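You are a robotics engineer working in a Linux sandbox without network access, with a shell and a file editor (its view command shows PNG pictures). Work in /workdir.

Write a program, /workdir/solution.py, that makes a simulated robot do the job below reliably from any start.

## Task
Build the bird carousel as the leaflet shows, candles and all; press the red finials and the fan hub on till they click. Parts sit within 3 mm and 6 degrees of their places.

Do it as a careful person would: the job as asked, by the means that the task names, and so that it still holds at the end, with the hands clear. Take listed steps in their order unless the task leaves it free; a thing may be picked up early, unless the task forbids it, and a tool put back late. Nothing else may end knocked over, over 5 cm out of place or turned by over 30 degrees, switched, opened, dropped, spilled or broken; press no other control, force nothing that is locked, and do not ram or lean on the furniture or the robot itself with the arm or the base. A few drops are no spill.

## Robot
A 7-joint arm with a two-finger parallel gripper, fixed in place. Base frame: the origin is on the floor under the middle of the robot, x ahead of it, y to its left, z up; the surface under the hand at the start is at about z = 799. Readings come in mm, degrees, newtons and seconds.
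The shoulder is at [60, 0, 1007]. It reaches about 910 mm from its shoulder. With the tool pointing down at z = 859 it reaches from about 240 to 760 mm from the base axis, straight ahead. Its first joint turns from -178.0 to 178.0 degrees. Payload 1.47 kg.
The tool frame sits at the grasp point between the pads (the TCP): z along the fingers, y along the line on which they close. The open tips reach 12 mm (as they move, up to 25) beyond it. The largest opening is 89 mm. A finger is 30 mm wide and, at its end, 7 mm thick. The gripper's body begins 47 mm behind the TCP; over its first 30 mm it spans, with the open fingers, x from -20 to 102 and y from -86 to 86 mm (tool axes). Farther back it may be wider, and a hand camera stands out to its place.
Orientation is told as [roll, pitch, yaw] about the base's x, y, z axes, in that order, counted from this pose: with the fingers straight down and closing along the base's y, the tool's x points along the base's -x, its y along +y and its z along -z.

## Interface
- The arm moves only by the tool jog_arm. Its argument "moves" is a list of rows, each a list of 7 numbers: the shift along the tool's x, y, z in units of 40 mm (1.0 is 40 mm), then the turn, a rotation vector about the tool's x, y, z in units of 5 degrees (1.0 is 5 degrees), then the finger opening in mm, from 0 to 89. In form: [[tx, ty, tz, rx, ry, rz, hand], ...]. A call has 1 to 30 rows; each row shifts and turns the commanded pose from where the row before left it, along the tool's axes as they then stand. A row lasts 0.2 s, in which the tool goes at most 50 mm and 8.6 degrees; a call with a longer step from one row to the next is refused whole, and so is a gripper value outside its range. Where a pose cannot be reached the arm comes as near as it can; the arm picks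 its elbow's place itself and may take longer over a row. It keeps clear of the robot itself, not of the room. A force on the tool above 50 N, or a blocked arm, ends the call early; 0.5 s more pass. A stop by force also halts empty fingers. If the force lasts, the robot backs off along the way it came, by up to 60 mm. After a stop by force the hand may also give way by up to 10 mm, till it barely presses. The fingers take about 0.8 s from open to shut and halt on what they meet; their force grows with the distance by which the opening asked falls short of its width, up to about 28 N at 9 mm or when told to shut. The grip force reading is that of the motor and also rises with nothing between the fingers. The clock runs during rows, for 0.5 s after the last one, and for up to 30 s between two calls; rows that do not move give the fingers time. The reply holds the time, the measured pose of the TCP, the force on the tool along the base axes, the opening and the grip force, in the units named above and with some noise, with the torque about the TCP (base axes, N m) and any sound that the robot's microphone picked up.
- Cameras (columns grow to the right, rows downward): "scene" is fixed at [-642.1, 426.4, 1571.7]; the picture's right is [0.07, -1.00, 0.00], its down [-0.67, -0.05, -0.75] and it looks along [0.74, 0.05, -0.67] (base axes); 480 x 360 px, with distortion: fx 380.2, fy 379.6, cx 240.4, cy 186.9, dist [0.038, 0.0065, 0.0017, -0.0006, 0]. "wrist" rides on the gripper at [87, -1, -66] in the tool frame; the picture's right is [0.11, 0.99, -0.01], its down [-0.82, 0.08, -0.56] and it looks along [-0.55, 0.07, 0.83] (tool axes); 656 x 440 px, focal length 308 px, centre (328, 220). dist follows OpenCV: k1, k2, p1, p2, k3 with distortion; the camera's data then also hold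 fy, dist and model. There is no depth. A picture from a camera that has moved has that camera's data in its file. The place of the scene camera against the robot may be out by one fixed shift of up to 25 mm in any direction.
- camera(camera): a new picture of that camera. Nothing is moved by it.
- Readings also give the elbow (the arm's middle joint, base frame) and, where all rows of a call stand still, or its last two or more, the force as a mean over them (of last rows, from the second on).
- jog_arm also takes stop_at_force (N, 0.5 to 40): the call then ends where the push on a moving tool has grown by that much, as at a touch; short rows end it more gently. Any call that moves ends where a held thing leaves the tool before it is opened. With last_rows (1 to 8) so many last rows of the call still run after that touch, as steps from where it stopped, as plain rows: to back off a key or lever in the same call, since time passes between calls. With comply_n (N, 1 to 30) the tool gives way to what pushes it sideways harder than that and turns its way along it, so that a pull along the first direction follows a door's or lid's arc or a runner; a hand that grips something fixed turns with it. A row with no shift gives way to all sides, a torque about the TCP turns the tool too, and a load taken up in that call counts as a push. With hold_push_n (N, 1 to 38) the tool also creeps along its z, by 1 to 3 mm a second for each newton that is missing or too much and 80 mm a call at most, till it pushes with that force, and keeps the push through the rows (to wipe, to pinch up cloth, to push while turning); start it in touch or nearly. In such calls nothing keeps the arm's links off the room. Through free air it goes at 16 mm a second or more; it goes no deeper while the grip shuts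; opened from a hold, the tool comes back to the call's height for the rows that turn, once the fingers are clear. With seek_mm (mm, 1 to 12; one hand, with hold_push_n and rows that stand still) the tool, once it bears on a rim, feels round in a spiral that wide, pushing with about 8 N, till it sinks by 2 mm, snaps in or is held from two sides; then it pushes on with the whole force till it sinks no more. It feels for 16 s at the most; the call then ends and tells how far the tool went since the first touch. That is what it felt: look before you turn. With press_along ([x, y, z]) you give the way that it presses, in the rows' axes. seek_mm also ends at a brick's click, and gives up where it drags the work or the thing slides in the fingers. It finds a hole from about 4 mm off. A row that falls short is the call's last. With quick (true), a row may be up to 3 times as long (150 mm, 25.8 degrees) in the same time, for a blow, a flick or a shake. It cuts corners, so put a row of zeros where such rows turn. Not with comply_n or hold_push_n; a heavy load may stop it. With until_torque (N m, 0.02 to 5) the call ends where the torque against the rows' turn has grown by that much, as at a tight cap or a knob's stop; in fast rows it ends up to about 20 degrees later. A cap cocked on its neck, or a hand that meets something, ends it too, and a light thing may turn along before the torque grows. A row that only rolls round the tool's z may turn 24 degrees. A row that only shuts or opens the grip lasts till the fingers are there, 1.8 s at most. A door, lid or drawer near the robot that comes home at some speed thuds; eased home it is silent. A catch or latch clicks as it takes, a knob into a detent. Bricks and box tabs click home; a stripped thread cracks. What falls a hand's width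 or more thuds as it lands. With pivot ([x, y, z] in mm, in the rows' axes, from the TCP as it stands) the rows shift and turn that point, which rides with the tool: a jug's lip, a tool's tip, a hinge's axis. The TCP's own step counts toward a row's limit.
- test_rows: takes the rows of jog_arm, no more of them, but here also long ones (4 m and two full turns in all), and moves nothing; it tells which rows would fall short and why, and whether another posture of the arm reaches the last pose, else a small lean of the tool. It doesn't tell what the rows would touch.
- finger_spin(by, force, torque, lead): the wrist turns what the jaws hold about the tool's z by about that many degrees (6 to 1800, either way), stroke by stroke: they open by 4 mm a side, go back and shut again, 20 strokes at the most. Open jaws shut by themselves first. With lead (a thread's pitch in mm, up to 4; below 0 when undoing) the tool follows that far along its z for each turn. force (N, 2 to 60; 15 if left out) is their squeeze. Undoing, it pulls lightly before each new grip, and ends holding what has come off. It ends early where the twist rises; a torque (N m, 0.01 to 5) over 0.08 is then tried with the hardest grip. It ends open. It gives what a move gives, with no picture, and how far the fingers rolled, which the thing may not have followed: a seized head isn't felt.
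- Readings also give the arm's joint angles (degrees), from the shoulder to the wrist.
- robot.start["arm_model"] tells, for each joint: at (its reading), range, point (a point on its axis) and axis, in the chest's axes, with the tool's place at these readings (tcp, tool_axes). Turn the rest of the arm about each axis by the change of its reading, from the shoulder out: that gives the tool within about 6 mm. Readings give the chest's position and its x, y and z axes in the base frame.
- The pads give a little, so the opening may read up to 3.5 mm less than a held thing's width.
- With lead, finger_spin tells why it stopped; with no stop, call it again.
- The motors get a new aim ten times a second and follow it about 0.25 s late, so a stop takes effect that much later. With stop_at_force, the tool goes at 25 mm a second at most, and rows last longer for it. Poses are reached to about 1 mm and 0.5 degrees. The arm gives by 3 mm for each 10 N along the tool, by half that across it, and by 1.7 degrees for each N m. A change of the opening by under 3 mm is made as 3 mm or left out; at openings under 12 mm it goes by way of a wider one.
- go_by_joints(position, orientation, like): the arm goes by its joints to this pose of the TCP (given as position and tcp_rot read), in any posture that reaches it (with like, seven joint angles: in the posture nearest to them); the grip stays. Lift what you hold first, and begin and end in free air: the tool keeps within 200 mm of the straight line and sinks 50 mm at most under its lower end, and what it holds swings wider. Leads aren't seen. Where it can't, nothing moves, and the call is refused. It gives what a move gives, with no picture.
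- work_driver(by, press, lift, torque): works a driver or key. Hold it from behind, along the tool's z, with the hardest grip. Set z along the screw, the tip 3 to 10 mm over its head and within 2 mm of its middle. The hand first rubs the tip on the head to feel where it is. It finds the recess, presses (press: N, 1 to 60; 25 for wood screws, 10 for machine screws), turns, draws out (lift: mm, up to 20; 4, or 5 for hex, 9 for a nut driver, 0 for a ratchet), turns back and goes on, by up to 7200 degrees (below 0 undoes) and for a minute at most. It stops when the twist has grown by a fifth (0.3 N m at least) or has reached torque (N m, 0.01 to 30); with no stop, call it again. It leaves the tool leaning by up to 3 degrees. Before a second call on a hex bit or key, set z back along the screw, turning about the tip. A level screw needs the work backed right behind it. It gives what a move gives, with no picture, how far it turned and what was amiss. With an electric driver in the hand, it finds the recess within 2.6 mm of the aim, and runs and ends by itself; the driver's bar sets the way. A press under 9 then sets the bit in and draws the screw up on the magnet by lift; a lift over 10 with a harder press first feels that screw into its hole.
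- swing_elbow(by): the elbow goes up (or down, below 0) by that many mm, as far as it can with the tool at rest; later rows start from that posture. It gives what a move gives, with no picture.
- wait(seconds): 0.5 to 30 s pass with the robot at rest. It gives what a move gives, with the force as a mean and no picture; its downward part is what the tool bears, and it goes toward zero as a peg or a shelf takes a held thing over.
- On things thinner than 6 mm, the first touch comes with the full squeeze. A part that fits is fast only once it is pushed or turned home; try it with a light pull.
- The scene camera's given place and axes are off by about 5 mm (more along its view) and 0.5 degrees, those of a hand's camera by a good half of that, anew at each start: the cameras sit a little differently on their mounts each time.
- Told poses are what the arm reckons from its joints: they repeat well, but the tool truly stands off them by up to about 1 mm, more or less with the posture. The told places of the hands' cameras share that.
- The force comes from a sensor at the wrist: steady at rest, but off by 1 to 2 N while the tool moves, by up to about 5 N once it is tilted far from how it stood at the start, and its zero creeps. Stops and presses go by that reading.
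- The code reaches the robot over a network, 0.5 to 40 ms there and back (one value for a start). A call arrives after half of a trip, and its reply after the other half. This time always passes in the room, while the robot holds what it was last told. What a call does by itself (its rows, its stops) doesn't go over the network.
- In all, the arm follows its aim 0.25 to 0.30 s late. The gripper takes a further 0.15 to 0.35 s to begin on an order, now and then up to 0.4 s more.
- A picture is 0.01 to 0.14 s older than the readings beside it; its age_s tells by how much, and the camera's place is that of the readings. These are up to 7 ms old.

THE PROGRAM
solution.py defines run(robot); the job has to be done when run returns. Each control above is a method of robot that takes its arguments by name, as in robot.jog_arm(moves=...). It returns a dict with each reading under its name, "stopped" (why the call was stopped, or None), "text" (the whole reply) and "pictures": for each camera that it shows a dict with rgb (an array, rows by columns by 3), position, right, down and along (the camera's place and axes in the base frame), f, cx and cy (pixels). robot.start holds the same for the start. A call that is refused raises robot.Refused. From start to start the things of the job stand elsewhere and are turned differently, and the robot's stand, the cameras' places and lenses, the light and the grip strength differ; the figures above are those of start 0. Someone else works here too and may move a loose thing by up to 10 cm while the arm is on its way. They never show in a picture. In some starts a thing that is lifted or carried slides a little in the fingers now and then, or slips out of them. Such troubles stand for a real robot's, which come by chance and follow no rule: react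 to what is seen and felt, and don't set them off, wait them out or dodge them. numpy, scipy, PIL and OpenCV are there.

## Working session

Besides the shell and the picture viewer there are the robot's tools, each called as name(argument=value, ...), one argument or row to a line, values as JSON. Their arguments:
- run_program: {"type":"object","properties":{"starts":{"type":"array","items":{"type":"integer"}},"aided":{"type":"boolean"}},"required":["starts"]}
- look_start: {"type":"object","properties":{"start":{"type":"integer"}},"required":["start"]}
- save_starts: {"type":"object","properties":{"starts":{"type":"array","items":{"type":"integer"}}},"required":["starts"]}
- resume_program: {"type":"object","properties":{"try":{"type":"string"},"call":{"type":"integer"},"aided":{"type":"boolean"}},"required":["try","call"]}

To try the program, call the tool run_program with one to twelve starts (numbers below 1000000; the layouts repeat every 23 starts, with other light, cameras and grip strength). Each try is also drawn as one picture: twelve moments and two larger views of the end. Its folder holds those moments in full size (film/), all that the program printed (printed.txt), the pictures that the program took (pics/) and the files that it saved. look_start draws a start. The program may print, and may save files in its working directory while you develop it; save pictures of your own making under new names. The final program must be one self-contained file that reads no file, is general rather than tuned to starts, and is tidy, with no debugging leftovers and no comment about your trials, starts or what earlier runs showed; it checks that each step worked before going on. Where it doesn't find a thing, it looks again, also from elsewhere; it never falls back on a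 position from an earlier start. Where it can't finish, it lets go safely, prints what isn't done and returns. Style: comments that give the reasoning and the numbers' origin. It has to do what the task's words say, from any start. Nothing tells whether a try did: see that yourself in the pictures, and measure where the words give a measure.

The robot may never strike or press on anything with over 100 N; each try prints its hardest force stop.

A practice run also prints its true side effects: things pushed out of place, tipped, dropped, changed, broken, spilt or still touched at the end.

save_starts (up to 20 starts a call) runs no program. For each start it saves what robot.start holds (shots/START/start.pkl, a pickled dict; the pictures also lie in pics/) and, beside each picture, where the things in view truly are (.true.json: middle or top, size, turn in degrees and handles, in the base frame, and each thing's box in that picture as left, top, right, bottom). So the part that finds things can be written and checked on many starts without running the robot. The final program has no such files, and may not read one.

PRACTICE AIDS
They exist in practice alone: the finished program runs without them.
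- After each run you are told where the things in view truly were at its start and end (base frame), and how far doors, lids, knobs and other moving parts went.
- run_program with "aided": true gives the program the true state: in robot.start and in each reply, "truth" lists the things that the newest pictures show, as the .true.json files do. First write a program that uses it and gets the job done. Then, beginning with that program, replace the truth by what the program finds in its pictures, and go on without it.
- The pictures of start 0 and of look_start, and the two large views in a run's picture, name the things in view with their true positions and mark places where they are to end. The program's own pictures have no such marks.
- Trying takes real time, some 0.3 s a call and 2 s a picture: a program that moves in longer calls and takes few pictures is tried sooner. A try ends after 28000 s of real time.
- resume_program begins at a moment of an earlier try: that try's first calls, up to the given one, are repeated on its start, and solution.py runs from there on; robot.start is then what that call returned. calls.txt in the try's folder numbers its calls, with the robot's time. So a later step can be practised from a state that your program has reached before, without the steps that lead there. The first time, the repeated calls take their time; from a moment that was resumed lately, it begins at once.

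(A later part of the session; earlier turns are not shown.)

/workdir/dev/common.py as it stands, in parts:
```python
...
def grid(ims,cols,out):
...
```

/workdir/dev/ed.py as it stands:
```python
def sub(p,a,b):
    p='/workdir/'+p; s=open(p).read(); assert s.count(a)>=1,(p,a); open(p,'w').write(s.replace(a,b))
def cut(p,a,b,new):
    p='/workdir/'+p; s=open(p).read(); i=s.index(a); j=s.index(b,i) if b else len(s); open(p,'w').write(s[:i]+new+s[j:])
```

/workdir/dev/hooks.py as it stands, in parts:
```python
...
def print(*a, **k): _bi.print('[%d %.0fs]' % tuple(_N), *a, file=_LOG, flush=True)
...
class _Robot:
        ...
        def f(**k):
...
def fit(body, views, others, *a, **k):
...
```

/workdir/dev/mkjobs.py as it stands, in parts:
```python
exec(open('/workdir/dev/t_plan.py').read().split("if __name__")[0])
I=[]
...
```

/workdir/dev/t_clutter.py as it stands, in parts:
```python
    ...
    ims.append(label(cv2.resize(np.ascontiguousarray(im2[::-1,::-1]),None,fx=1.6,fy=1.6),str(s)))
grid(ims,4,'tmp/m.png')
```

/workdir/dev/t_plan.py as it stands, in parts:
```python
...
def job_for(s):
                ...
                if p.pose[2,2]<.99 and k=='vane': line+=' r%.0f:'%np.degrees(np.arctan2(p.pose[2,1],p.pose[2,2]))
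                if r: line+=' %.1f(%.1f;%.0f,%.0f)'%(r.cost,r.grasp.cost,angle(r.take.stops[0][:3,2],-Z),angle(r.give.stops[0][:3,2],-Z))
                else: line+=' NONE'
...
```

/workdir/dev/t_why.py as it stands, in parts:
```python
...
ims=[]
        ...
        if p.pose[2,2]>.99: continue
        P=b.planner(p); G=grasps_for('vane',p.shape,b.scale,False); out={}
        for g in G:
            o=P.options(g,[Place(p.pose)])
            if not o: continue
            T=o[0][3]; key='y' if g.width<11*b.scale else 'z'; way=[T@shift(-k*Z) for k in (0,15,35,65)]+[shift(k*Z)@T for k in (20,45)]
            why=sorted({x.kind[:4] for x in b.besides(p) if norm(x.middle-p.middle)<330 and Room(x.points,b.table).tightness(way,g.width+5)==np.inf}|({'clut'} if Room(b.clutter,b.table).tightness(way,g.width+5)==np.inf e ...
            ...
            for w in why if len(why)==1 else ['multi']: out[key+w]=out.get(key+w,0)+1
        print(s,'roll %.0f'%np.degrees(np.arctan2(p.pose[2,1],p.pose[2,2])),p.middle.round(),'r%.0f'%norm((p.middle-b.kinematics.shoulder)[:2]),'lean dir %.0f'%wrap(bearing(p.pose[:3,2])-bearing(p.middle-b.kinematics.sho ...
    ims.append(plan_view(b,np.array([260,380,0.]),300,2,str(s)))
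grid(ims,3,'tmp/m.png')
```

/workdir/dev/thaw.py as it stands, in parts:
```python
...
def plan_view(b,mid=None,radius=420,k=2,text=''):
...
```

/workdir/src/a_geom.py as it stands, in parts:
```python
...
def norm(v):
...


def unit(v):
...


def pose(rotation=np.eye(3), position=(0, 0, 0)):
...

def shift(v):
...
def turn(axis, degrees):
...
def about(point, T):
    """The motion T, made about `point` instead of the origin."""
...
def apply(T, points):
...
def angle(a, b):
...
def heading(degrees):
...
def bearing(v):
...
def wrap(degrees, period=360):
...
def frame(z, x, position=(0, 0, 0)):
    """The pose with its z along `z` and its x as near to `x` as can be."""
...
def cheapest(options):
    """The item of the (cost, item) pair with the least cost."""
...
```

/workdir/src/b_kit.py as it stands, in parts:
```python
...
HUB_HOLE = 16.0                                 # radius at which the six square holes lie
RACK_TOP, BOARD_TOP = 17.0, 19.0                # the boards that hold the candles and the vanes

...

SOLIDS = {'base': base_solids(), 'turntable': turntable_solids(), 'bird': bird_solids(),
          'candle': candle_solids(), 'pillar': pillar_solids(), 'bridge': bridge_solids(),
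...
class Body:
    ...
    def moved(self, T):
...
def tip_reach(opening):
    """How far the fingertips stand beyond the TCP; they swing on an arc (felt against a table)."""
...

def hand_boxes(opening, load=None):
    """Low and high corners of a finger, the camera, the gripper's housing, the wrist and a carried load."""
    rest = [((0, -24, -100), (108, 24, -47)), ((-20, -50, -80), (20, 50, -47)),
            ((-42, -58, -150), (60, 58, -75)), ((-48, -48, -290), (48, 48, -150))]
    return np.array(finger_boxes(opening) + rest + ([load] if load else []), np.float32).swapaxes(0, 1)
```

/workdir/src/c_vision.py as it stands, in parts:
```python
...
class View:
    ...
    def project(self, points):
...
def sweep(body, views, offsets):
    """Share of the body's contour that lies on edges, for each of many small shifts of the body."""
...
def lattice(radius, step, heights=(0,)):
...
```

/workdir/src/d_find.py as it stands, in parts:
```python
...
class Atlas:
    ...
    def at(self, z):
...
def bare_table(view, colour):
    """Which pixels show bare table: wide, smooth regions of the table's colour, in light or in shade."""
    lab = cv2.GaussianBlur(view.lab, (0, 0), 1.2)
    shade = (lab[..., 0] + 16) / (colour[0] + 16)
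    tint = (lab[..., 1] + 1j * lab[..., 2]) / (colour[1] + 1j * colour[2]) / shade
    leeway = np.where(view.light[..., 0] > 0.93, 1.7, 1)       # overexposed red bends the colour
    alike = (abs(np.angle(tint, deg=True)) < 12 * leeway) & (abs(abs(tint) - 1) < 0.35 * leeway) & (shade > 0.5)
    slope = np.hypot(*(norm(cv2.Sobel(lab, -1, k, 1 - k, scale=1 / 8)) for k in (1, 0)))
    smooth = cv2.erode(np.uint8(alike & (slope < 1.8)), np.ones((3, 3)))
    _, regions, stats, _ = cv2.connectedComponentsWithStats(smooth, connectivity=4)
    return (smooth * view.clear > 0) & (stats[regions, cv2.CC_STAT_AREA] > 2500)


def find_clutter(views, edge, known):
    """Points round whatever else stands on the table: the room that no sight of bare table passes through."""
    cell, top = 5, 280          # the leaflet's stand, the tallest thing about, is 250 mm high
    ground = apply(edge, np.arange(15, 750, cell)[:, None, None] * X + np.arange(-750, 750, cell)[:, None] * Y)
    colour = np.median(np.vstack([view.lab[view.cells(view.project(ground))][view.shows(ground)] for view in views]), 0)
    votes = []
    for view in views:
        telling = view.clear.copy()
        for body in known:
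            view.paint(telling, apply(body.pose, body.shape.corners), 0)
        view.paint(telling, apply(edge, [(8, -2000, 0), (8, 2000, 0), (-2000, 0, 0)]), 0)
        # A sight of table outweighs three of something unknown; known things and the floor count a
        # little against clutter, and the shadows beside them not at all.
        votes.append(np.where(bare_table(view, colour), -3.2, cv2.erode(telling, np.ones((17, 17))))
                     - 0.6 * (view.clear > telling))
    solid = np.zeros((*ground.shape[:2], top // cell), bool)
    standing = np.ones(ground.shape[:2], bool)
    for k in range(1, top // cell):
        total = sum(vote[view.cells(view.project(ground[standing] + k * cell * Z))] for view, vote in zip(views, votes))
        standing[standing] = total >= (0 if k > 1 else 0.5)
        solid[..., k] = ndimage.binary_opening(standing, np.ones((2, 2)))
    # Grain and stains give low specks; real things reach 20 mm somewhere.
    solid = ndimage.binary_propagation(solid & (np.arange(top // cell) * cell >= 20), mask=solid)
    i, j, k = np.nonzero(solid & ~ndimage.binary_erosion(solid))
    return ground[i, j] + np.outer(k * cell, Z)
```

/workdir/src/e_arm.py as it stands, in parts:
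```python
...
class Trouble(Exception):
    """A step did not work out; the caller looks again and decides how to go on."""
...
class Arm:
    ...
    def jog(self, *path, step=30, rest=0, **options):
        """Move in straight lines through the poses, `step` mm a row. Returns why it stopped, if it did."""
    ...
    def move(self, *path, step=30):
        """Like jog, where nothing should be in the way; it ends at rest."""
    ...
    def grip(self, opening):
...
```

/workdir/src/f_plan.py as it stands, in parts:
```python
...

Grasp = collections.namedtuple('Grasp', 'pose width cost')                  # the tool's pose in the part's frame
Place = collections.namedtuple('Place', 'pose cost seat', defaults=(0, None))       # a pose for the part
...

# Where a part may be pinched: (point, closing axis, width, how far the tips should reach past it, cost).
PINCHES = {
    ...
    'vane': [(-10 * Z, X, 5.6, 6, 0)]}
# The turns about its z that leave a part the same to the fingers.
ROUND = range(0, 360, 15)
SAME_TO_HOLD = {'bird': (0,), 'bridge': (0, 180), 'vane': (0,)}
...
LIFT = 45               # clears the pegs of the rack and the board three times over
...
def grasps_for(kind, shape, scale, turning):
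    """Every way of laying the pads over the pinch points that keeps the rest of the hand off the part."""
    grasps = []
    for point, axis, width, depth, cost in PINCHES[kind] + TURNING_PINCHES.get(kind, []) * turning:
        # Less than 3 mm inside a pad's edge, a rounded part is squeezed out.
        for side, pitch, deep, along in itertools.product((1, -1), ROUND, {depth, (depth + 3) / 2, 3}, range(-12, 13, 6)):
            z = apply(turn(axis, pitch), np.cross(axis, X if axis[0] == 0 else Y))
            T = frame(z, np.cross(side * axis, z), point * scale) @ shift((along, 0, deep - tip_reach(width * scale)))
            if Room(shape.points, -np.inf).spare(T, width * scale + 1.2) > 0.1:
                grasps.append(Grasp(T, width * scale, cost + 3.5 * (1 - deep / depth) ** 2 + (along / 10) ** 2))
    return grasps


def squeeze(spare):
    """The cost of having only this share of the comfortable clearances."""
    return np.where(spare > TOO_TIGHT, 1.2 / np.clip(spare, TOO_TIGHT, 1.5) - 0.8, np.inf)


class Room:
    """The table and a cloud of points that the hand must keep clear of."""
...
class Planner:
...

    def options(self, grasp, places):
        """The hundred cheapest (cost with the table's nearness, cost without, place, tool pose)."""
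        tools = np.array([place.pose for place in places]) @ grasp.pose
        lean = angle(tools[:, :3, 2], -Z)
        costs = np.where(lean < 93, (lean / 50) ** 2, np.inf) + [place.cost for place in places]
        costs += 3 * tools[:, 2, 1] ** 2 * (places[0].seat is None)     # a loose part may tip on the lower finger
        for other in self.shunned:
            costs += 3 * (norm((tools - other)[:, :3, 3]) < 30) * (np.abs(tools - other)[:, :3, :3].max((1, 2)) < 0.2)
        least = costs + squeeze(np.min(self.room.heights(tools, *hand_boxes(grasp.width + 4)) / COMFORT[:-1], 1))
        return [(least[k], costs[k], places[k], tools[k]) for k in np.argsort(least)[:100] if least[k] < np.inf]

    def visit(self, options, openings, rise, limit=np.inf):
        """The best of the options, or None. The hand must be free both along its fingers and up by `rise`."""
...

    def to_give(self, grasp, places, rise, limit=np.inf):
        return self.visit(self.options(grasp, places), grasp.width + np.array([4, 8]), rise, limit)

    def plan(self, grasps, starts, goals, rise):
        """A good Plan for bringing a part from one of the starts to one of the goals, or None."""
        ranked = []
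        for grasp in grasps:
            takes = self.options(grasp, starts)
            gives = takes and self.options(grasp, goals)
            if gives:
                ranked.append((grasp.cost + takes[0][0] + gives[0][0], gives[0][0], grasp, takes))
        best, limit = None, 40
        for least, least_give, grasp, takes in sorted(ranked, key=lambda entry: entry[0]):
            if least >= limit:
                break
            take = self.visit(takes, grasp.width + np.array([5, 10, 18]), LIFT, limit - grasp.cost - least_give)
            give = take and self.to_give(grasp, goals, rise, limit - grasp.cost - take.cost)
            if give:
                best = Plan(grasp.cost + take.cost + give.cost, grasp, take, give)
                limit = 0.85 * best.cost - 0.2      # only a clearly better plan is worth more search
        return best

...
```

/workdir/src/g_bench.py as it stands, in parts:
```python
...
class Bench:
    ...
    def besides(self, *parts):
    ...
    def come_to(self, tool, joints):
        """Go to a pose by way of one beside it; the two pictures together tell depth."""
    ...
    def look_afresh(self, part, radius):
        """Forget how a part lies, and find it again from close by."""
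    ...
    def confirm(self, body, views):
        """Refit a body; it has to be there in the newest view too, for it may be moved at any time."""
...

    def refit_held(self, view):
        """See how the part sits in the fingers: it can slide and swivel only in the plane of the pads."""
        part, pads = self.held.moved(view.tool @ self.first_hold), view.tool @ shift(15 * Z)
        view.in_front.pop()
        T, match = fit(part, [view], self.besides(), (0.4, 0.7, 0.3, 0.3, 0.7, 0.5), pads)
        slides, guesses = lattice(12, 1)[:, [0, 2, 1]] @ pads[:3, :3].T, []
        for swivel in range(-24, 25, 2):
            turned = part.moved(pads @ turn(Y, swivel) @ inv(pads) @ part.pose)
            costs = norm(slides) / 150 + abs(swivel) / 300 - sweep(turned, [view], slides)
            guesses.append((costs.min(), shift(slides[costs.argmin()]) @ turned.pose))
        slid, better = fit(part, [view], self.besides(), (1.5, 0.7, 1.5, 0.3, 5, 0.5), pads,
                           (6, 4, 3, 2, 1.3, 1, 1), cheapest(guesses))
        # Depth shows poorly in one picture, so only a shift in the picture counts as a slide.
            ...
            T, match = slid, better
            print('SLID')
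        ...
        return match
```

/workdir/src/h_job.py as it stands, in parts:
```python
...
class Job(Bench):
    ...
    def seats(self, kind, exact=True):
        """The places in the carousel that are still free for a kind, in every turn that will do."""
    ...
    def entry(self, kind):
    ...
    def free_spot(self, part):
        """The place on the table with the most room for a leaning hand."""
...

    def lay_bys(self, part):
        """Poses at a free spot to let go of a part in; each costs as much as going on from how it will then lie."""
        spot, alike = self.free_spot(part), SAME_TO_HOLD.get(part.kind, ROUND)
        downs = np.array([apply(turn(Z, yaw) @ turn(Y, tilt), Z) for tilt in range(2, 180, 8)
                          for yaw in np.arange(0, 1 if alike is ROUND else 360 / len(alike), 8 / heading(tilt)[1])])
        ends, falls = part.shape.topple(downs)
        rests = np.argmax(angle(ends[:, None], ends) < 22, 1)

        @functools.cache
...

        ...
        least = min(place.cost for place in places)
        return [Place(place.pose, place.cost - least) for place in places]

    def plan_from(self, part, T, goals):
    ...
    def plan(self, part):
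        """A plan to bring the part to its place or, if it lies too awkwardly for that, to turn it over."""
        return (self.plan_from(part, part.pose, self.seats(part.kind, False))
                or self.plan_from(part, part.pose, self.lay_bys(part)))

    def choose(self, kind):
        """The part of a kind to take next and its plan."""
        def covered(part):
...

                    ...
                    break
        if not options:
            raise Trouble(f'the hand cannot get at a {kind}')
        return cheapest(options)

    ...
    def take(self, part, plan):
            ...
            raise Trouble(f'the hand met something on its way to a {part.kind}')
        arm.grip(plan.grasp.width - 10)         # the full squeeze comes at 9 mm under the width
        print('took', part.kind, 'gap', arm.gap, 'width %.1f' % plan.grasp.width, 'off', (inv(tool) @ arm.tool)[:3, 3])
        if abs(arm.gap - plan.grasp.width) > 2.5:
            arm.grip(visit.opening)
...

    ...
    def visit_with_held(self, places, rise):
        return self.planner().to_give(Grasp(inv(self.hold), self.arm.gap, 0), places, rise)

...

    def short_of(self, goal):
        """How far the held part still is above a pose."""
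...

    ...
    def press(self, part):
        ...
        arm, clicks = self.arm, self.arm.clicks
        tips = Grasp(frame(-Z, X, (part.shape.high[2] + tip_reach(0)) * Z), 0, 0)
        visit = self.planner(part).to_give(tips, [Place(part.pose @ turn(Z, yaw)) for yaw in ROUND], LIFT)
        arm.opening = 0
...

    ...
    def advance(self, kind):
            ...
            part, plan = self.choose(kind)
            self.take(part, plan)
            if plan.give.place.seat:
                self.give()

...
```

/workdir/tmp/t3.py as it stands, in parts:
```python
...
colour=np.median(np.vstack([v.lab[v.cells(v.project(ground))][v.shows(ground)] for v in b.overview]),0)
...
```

View /workdir/tmp/m.png

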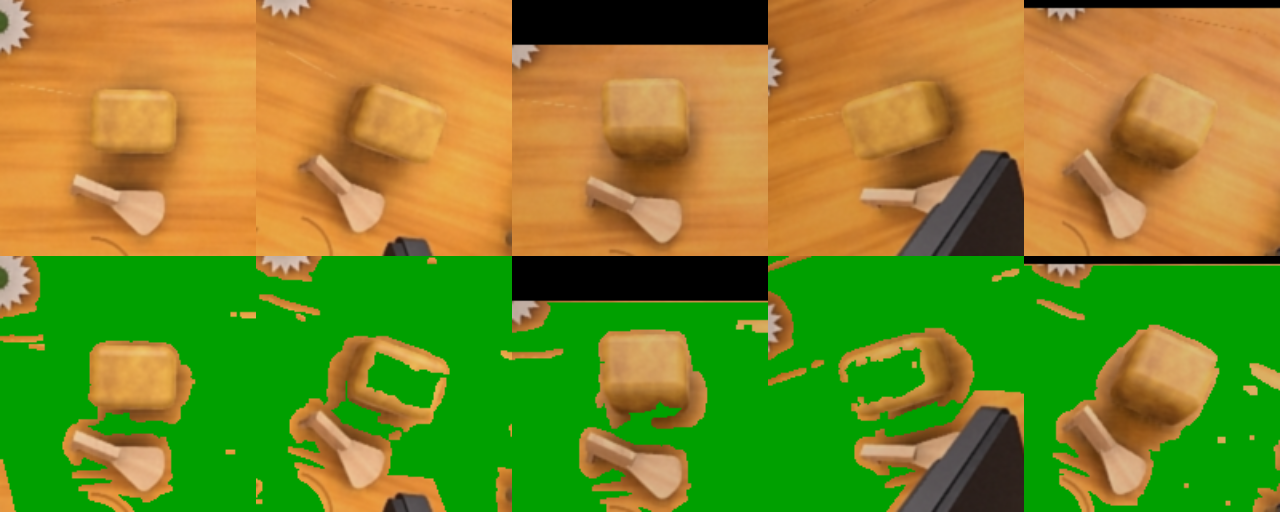

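```bash
cd /workdir && cat > tmp/e.py <<'E'
exec(open('/workdir/dev/ed.py').read())
cut('src/d_find.py','    _, regions, stats, _ = cv2.connected','def find_clutter','''    # Narrow necks are cut first, or the table would leak onto the top of a block of the same colour.
    core = cv2.erode(smooth, np.ones((9, 9)))
    _, regions, stats, _ = cv2.connectedComponentsWithStats(core, connectivity=4)
    return cv2.dilate(core * (stats[regions, cv2.CC_STAT_AREA] > 1600), np.ones((19, 19))) * smooth * view.clear > 0


''')
sub('src/b_kit.py','''SOLIDS = {''','''def stem_width(roll):
    """The width of a vane's stem between pads that are rolled against its sides."""
    return 9.7 * np.abs(np.cos(np.radians(roll))) + 12.3 * np.abs(np.sin(np.radians(roll)))


SOLIDS = {''')
sub('src/b_kit.py','''RACK_TOP, BOARD_TOP''','''STEM = np.array([15.5, 0, 6.15])                # the middle of a vane's stem
RACK_TOP, BOARD_TOP''')
cut('src/f_plan.py','Grasp = coll','Place = ',"""Pinch = collections.namedtuple('Pinch', 'point axis width depth cost roll', defaults=(0, 0))
Grasp = collections.namedtuple('Grasp', 'pose settled width cost')      # the tool on the part, before and after closing
""")
cut('src/f_plan.py','# Where a part may be pinched','# The turns about its z','''# Where a part may be pinched; depth is how far the tips should reach past the point. A vane's stem
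# may also be pinched askew: the pads roll it onto its nearer flats, or hold it across its diagonal.
PINCHES = {
    'turntable': [Pinch(146.5 * Z, Y, 5.9, 6), Pinch(115 * Z, Y, 5.9, 10, 1), Pinch(74 * Z, Y, 14.8, 10, 0.5)],
    'bird': [Pinch(X + 22 * Z, Y, 16.8, 9)],
    'candle': [Pinch(42 * Z, Y, 12.8, 12)],
    'pillar': [Pinch(98 * Z, Y, 15.8, 18), Pinch(75 * Z, Y, 15.8, 12, 0.5)],
    'bridge': [Pinch(24 * X + 8 * Z, Y, 22, 6), Pinch(38 * X + 8 * Z, Y, 22, 6, 1)],
    'finial': [Pinch(10 * Z, Y, 18.6, 7)],
    'hub': [Pinch(11 * Z, Y, 48, 8)],
    'vane': [Pinch(STEM + 3.85 * Z, Y, 9.7, 8)] + [Pinch(STEM + x * X, Z, 12.3, 4, 0.5) for x in (6.5, 8.5, 10.5)] + [
        Pinch(STEM, apply(turn(X, roll), Y), stem_width(roll), 5, 3, settled - roll)
        for roll, settled in ((-20, 0), (18, 0), (35, 0), (52, 52), (70, 90))]}
# Further pinches, good only for turning a part over: beak to tail, top to underside, or by the peg.
TURNING_PINCHES = {
    'bird': [Pinch(0.6 * X + 31 * Z, unit((43, 0, 8)), 43.8, 6, 1)],
    'bridge': [Pinch(5.5 * Z + y * Y, Z, 11, 6, 1) for y in (-7, 7)],
    'vane': [Pinch(-10 * Z, X, 5.6, 6)]}
''')
sub('src/f_plan.py','for point, axis, width, depth, cost in','for point, axis, width, depth, cost, roll in')
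sub('src/f_plan.py','''                grasps.append(Grasp(T, width * scale, cost + 3.5 * (1 - deep / depth) ** 2 + (along / 10) ** 2))''',
'''                blind = kind == 'vane' and T[0, 0] > 0      # the fingers hide the peg from the camera
                grasps.append(Grasp(T, about(point * scale, turn(X, roll)) @ T, width * scale,
                                    cost + 3.5 * (1 - deep / depth) ** 2 + (along / 10) ** 2 + 3 * blind))''')
sub('src/f_plan.py','''    def options(self, grasp, places):
        """The hundred cheapest (cost with the table's nearness, cost without, place, tool pose)."""
        tools = np.array([place.pose for place in places]) @ grasp.pose''','''    def options(self, on_part, width, places):
        """The hundred cheapest (cost with the table's nearness, cost without, place, tool pose)."""
        tools = np.array([place.pose for place in places]) @ on_part''')
sub('src/f_plan.py','hand_boxes(grasp.width + 4)','hand_boxes(width + 4)')
sub('src/f_plan.py','''            costs += 3 * (norm((tools - other)[:, :3, 3]) < 30) * (np.abs(tools - other)[:, :3, :3].max((1, 2)) < 0.2)''',
'''            unlike = angle(tools[:, :3, 2], other[:3, 2]) + np.abs(wrap(angle(tools[:, :3, 1], other[:3, 1]), 180))
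            costs += 6 * (norm((tools - other)[:, :3, 3]) < 30) * np.exp(-(unlike / 25) ** 2)''')
cut('src/f_plan.py','    def to_give','            if give:','''    def to_give(self, on_part, width, places, rise, limit=np.inf):
        return self.visit(self.options(on_part, width, places), width + np.array([4, 8]), rise, limit)

    def plan(self, grasps, starts, goals, rise):
        """A good Plan for bringing a part from one of the starts to one of the goals, or None."""
        downs = np.array([-start.pose[2, :3] for start in starts])
        leans = angle(np.array([grasp.pose[:3, 2] for grasp in grasps])[:, None], downs).min(1)
        costs = lean_cost(leans) + [grasp.cost for grasp in grasps]
        best, limit = None, 40
        for least, grasp in sorted(zip(costs, grasps), key=lambda entry: entry[0]):
            if least >= limit:
                break
            takes = self.options(grasp.pose, grasp.width, starts)
            gives = takes and self.options(grasp.settled, grasp.width, goals)
            take = gives and self.visit(takes, grasp.width + np.array([5, 10, 18]), LIFT, limit - grasp.cost - gives[0][0])
            give = take and self.to_give(grasp.settled, grasp.width, goals, rise, limit - grasp.cost - take.cost)
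''')
sub('src/f_plan.py','''        lean = angle(tools[:, :3, 2], -Z)
        costs = np.where(lean < 93, (lean / 50) ** 2, np.inf) + [place''','''        costs = lean_cost(angle(tools[:, :3, 2], -Z)) + [place''')
sub('src/f_plan.py','def squeeze(','''def lean_cost(lean):
    """An upright hand is the most exact and has the most room; one that points upward is of no use here."""
    return np.where(lean < 93, (lean / 50) ** 2, np.inf)


def squeeze(''')
sub('src/b_kit.py','def hand_boxes','def hand_boxes')
sub('src/h_job.py','to_give(Grasp(inv(self.hold), self.arm.gap, 0), places','to_give(inv(self.hold), self.arm.gap, places')
sub('src/h_job.py','tips = Grasp(frame(-Z, X, (part.shape.high[2] + tip_reach(0)) * Z), 0, 0)','tips = frame(-Z, X, (part.shape.high[2] + tip_reach(0)) * Z)')
sub('src/h_job.py','to_give(tips, [','to_give(tips, 0, [')
sub('src/h_job.py','''        arm.grip(plan.grasp.width - 10)         # the full squeeze comes at 9 mm under the width
''','''        arm.grip(plan.grasp.width - 16)         # the full squeeze comes at 9 mm under the width
''')
sub('src/h_job.py','''        if abs(arm.gap - plan.grasp.width) > 2.5:''','''        # A vane's stem gets up to 6.5 mm narrower as it rolls.
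        if not -(7.5 if part.kind == 'vane' else 2.5) < arm.gap - plan.grasp.width < 2.5 or arm.gap < 3:''')
cut('src/g_bench.py','    def refit_held',None,'''    def ways_to_sit(self, part, tool):
        """(Axes in the pads' plane, the rolls about their x that the finger gap allows) for the held part."""
        across = tool[:3, 1] @ part.pose[:3, :3]
        if part.kind != 'vane' or abs(across[0]) > 0.5:
            return tool @ shift(15 * Z), [0]
        axes = frame(np.cross(part.pose[:3, 0], tool[:3, 1]), part.pose[:3, 0], apply(part.pose, STEM * self.scale))
        rolls = np.arange(0, 180, 3)
        misfit = np.abs(stem_width(rolls) * self.scale + 0.3 - self.arm.gap)     # the gap reads 0.3 mm wide
        return axes, wrap(bearing(across[1:]) - rolls[misfit < misfit.min() + 0.45], 180)

    def refit_held(self, view):
        """See how the part sits in the fingers: it can slide and swivel in the plane of the pads."""
        part = self.held.moved(view.tool @ self.first_hold)
        pads, rolls = self.ways_to_sit(part, view.tool)
        view.in_front.pop()
        T, match = fit(part, [view], self.besides(), (0.4, 0.7, 0.3, 0.3, 0.7, 0.5), pads)
        slides, guesses = lattice(12, 1)[:, [0, 2, 1]] @ pads[:3, :3].T, [(0, part.pose)]
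        for roll, swivel in itertools.product([roll for roll in rolls if abs(roll) < 55], range(-24, 25, 3)):
            turned = part.moved(pads @ turn(Y, swivel) @ turn(X, roll) @ inv(pads) @ part.pose)
            costs = norm(slides) / 150 + abs(swivel) / 300 - sweep(turned, [view], slides)
            guesses.append((costs.min(), shift(slides[costs.argmin()]) @ turned.pose))
        for _, guess in sorted(guesses, key=lambda entry: entry[0])[:3]:
            slid, better = fit(part, [view], self.besides(), (1, 0.7, 2, 0.3 + np.ptp(rolls), 5, 0.5), pads,
                               (6, 4, 3, 2, 1.3, 1, 1), guess)
            # Depth shows poorly in one picture, so only a shift in the picture counts as a slide.
            pixels = norm(view.project(part.moved(slid).points) - view.project(part.moved(T).points)).max()
            if better > match + 0.03 and pixels > 4:
                T, match = slid, better
                self.first_hold = inv(view.tool) @ T
                print('SLID')
        self.hold = inv(view.tool) @ T
        view.in_front.append(self.held.moved(T))
        return match
''')
sub('src/h_job.py','''    def lay_bys(self, part):
        """Poses at a free spot to let go of a part in; each costs as much as going on from how it will then lie."""
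        spot, alike = self.free_spot(part), SAME_TO_HOLD.get(part.kind, ROUND)
''','''    def lay_bys(self, part):
        return self.ways_to_lay(part, tuple(self.free_spot(part)))

    @functools.cache
    def ways_to_lay(self, part, spot):
        """Poses at a spot to let go of a part in; each costs as much as going on from how it will then lie."""
        alike = SAME_TO_HOLD.get(part.kind, ROUND)
''')
sub('src/h_job.py','return [Place(place.pose, place.cost - least) for place in places]','return [Place(place.pose, place.cost - least) for place in places]')
sub('dev/t_plan.py',"if r: line+=' %.1f(%.1f;%.0f,%.0f)'%(r.cost,r.grasp.cost,","if r: line+=' %.1f(%s%.1f;%.0f,%.0f)'%(r.cost,'t%.0f '%(bearing(r.grasp.pose[1:3,1])%180) if k=='vane' and abs(r.grasp.pose[2,1])>.1 else '',r.grasp.cost,")
E
python3 tmp/e.py; python3 tmp/t3.py; (K=vane timeout 550 python3 dev/t_plan.py 0 1 2 3 4 5 6 7 8 9 > tmp/p1.txt 2>&1 &  K=vane timeout 550 python3 dev/t_plan.py 10 11 12 13 14 15 16 17 18 19 20 21 22 > tmp/p2.txt 2>&1; wait); cat tmp/p1.txt tmp/p2.txt | sed -E 's/([^:]) [0-3]\.[0-9]\([01]\.[0-9];[0-9]+,[0-9]+\)/\1 ./g;s/([^:]) [0-3]\.[0-9]\([01]\.[0-9];[0-9]+,[0-9]+\)/\1 ./g'
```

```text
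(array([ 5., 10., 15., 20., 25., 30., 35., 40.]), array([74, 42, 38, 34, 28, 27, 20,  4]))
0 4s  | van r-37: 7.9(t18 3.1;22,0) r-25: 3.3(0.4;28,15) . . 4.7(0.3;1,0) .
1 3s  | van r-80: 6.6(t90 0.5;12,90) r-35: 2.5(0.3;37,0) . . . .
2 26s  | van r130: 34.1(0.2;20,20)ASIDE[w6 r130 p1]<24s> . . . . 7.0(3.0;0,0)
3 3s  | van r-35: 6.0(t35 3.1;41,30) . . . . .
4 87s  | van r170: 6.8(0.2;40,29)ASIDE[w6 r-123 p-12]<31s> r-36: 9.7(t52 3.9;45,44)ASIDE[w16 r-41 p12]<54s> r-35: 5.7(t35 3.0;27,15) r-26: 5.3(0.7;37,30) . .
5 3s  | van r-22: 2.5(0.4;35,30) r-10: 6.8(1.7;45,45) . . . .
6 3s  | van r-80: 13.5(t90 4.9;40,90) r-33: 4.4(1.4;32,15) . . . .
7 42s  | van r-38: 5.0(t35 3.1;10,0) r-36: NONE<38s> . . 6.6(0.0;1,0) 5.9(4.7;15,15)
8 104s  | van r-56: 10.7(t70 4.6;34,16)ASIDE[w15 r-90 p-14]<29s> r-37: 4.5(t35 3.1;11,0) r-34: 4.4(t35 3.1;11,0) r-34: NONE<73s> . .
9 18s  | van r170: 7.9(0.4;10,58)ASIDE[w6 r-123 p-12]<16s> r-37: 4.0(1.7;36,15) r-35: 5.2(t35 3.5;5,15) r9: 7.5(3.3;10,15) . .
10 36s  | van r-80: 9.4(t90 0.5;13,90) r-65: 11.7(t70 3.4;5,6)ASIDE[w15 r-90 p-6]<32s> r-35: 6.5(t35 3.4;42,30) r-34: 6.6(1.8;37,30) . .
11 71s  | van r-38: 4.7(1.4;37,15) r-36: 4.8(t35 3.1;12,0) r-23: NONE<68s> . . 6.4(1.7;30,30)
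12 3s  | van r-11: 2.0(0.3;11,0) r5: 1.8(0.3;8,0) . . . 7.0(4.4;15,15)
13 3s  | van . . 3.5(3.3;1,0) . . .
14 4s  | van r-34: 4.0(t35 3.5;26,15) r-27: 5.4(1.7;32,15) . . . 5.3(3.0;0,0)
15 5s  | van r-34: 4.6(0.7;35,0) r16: 1.5(0.3;22,0) r13: 7.5(t160 4.4;16,30) . . 8.3(4.7;15,15)
16 81s  | van r-36: 8.5(t52 3.4;20,17)ASIDE[w16 r-41 p12]<38s> r-32: 14.7(t70 3.9;37,21)ASIDE[w15 r-90 p-6]<42s> . . . .
17 3s  | van r-39: 4.1(0.7;40,0) r-36: 5.1(t35 3.1;26,15) r-35: 4.6(0.7;38,30) . . .
18 4s  | van r-34: 5.3(t35 3.4;5,15) . . . . 6.3(3.0;1,0)
19 4s  | van r-37: 5.2(1.7;38,0) r-37: 4.4(1.7;36,15) r-36: 8.1(t35 5.0;34,45) . . 4.3(1.7;30,30)
20 3s  | van r-46: 7.0(t35 3.4;40,30) . . . . .
21 4s  | van r-35: 4.2(t35 3.1;27,15) r-34: 6.0(t35 4.4;18,30) . . . 4.7(1.4;14,15)
22 3s  | van . . . . . 5.0(1.7;15,15)
```

```bash
cd /workdir && cat > tmp/e.py <<'E'
exec(open('/workdir/dev/ed.py').read())
sub('dev/t_why.py','P.options(g,[','P.options(g.pose,g.width,[')
sub('dev/t_why.py',"b.scale,False)","b.scale,True)")
sub('dev/t_why.py',"key='y' if g.width<11*b.scale else 'z'","key='peg' if g.width<7 else '%.0f'%(bearing(g.pose[1:3,1])%179.9)")
sub('dev/t_why.py',"dict(sorted(out.items())),flush=True)","' '.join('%s:%d'%x for x in sorted(out.items()) if 'OK' in x[0] or not any('OK' in k for k in out)),flush=True)\n        if not any('OK' in k for k in out) or p.pose[2,2]<0: ims.append(plan_view(b,p.middle,100,4,str(s)))")
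sub('dev/t_why.py',"    ims.append(plan_view(b,np.array([260,380,0.]),300,2,str(s)))\n","")
sub('dev/t_why.py',"grid(ims,3","grid(ims,4")
E
python3 tmp/e.py; timeout 570 python3 dev/t_why.py 2 7 8 11
```

```text
2 roll 130 [ 26. 579. 811.] r580 lean dir 40 pegOK:12
7 roll -38 [ 90. 317. 813.] r318 lean dir 112 0OK:16 18OK:9 35OK:44 52OK:39
7 roll -36 [274. 459. 813.] r506 lean dir 62 0boar:9 0multi:57 18boar:26 18multi:48 35boar:24 35multi:64 52boar:18 52multi:38 70multi:6
8 roll -37 [138. 327. 815.] r336 lean dir 112 0OK:29 18OK:34 35OK:61 52OK:19 70OK:2
8 roll -34 [ 85. 421. 815.] r422 lean dir -58 0boar:36 0multi:48 18boar:51 18multi:40 35boar:62 35multi:36 52boar:39 52multi:16 70boar:6 70multi:6
8 roll -34 [232. 511. 815.] r539 lean dir -173 18OK:30 35OK:77 52OK:42
8 roll -56 [  0. 521. 817.] r525 lean dir -90 52OK:3 70OK:8
11 roll -23 [168. 648. 807.] r656 lean dir -97 0boar:64 0multi:37 160boar:6 160multi:80 18boar:33 18multi:73 35multi:105 52clut:34 52multi:32 70clut:30 70multi:10
11 roll -36 [474. 473. 798.] r629 lean dir -14 35OK:51 52OK:46 70OK:2
11 roll -38 [ 56. 520. 798.] r520 lean dir 86 0OK:43 18OK:43 35OK:35 52OK:24
```

View /workdir/tmp/m.png

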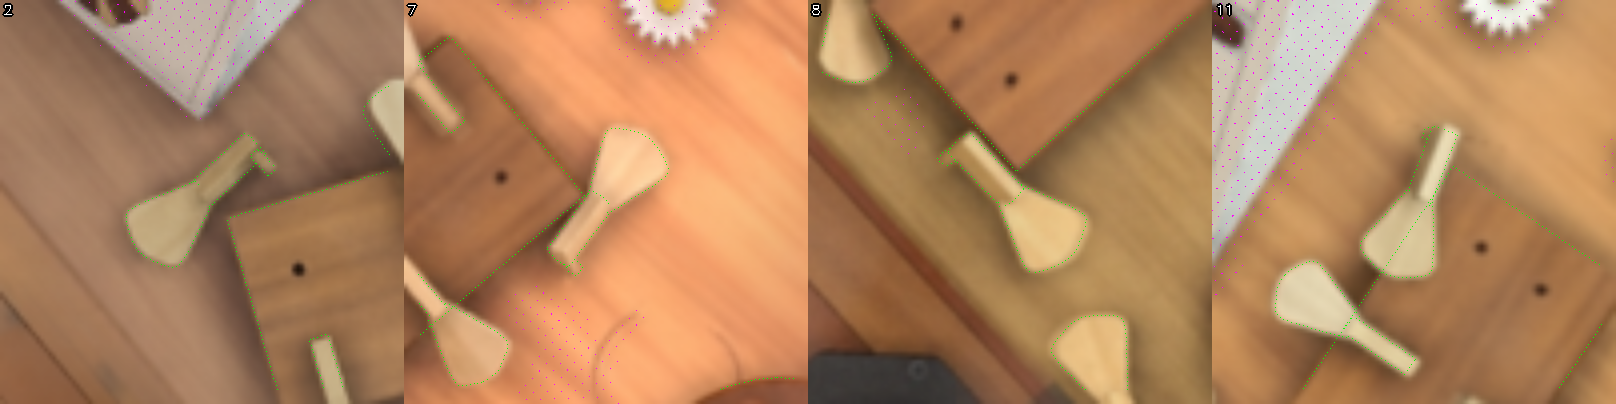

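```bash
cd /workdir && cat > tmp/e.py <<'E'
exec(open('/workdir/dev/ed.py').read())
cut('src/f_plan.py',"    'vane': [Pinch(STEM + 3.85","# Further pinches","""    'vane': [Pinch(STEM + 3.85 * Z, Y, 9.7, 8), Pinch(3 * X + 10 * Z, Y, 9.7, 8, 3)]
    + [Pinch(STEM + x * X, Z, 12.3, 4, 0.5) for x in (6.5, 8.5, 10.5)]
    + [Pinch(STEM + x * X, apply(turn(X, roll), Y), stem_width(roll), 5, 3 + 2 * (x < 0), settled - roll)
       for roll, settled, x in ((-20, 0, 0), (18, 0, 0), (35, 0, 0), (35, 0, -12), (52, 52, 1), (70, 90, 8))]}
""")
cut('src/d_find.py','    leeway = np.where','    slope = np.hypot','''    leeway = np.where(view.light[..., 0] > 0.93, 1.7, 1)       # overexposed red bends the colour
    unlike = np.maximum(abs(np.angle(tint, deg=True)) / 12, abs(abs(tint) - 1) / 0.35) / leeway
''')
sub('src/d_find.py','np.uint8(alike & (slope < 1.8))','np.uint8((unlike < np.where(shade > 1.03, 1.8, 1)) & (shade > 0.5) & (slope < 1.8))')
sub('src/h_job.py','''    def short_of(self''','''    def draw_clear(self, part):
        """Lay the shut fingertips on a part that lies too close to something, and draw it away."""
        arm, planner = self.arm, self.planner(part)
        touch = apply(part.pose, (55 * X + 6.2 * Z) * self.scale) if part.kind == 'vane' else part.middle
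        touch[2] = part.points[norm((part.points - touch)[:, :2]) < 12, 2].max()
        others, points = cKDTree(planner.room.points), part.points[::4]

        def crowding(way):
            return sum(np.mean(1 / (others.query(points + t * way)[0] + 2) ** 2) for t in (0.15, 0.4, 0.7, 1))

        for way in sorted((35 * heading(a) for a in range(0, 360, 20)), key=crowding)[:5]:
            # The hand needs room all along its way, so the things round it are smeared the other way.
            planner.room = Room(np.vstack([others.data - t * way for t in (0, 0.5, 1)]), self.table)
            places = [Place(shift(touch + 3 * Z) @ turn(Z, yaw) @ turn(axis, lean)) for yaw in ROUND
                      for axis, lean in ((X, 0), (X, 20), (X, -20), (Y, -15))]
            visit = planner.to_give(frame(-Z, X, tip_reach(0) * Z), 0, places, LIFT)
            if visit and apply(inv(self.edge), part.middle + way)[0] > 45:
                arm.opening = 0
                self.confirm(part, self.come_to(visit.stops[2], visit.joints[2]))
                arm.move(shift(10 * Z) @ visit.stops[0], step=8)
                arm.jog(shift(-8 * Z) @ visit.stops[0], step=1.2, stop_at_force=2)
                arm.jog(shift(-Z) @ arm.tool, shift(way - Z) @ arm.tool, step=3, stop_at_force=10)
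                arm.move(shift(LIFT * Z) @ arm.tool, step=8)
                self.look_afresh(part, 70)
                return
        self.stale = True
        raise Trouble(f'the hand cannot get at a {part.kind}')

    def short_of(self''')
sub('src/h_job.py','''        if not options:
            raise Trouble(f'the hand cannot get at a {kind}')
        return cheapest(options)''','''        return cheapest(options) if options else (part, None)''')
sub('src/h_job.py','"""The part of a kind to take next and its plan."""','"""The part of a kind to take next and its plan, which is None if no part can be got at."""')
sub('src/h_job.py','''            self.take(part, plan)
            if plan.give.place.seat:
                self.give()''','''            if plan is None:
                self.draw_clear(part)
            else:
                self.take(part, plan)
                if plan.give.place.seat:
                    self.give()''')
sub('src/h_job.py','''        return (self.plan_from(part, part.pose, self.seats(part.kind, False))
                or self.plan_from(part, part.pose, self.lay_bys(part)))''','''        plan = self.plan_from(part, part.pose, self.seats(part.kind, False))
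        if plan is None and self.plan_from(part, part.pose, [Place(part.pose)]):
            plan = self.plan_from(part, part.pose, self.lay_bys(part))
        return plan''')
E
python3 tmp/e.py; cat > tmp/t4.py <<'E'
exec(open('/workdir/dev/t_plan.py').read().split("if __name__")[0])
I=[plan_view(job_for(s),np.array([380,330,0.]),440,1,str(s)) for s in (7,18,19,1,11,14,21,9)]
grid(I,4,'tmp/m.png')
E
python3 tmp/t4.py
```

```text
(no output)
```

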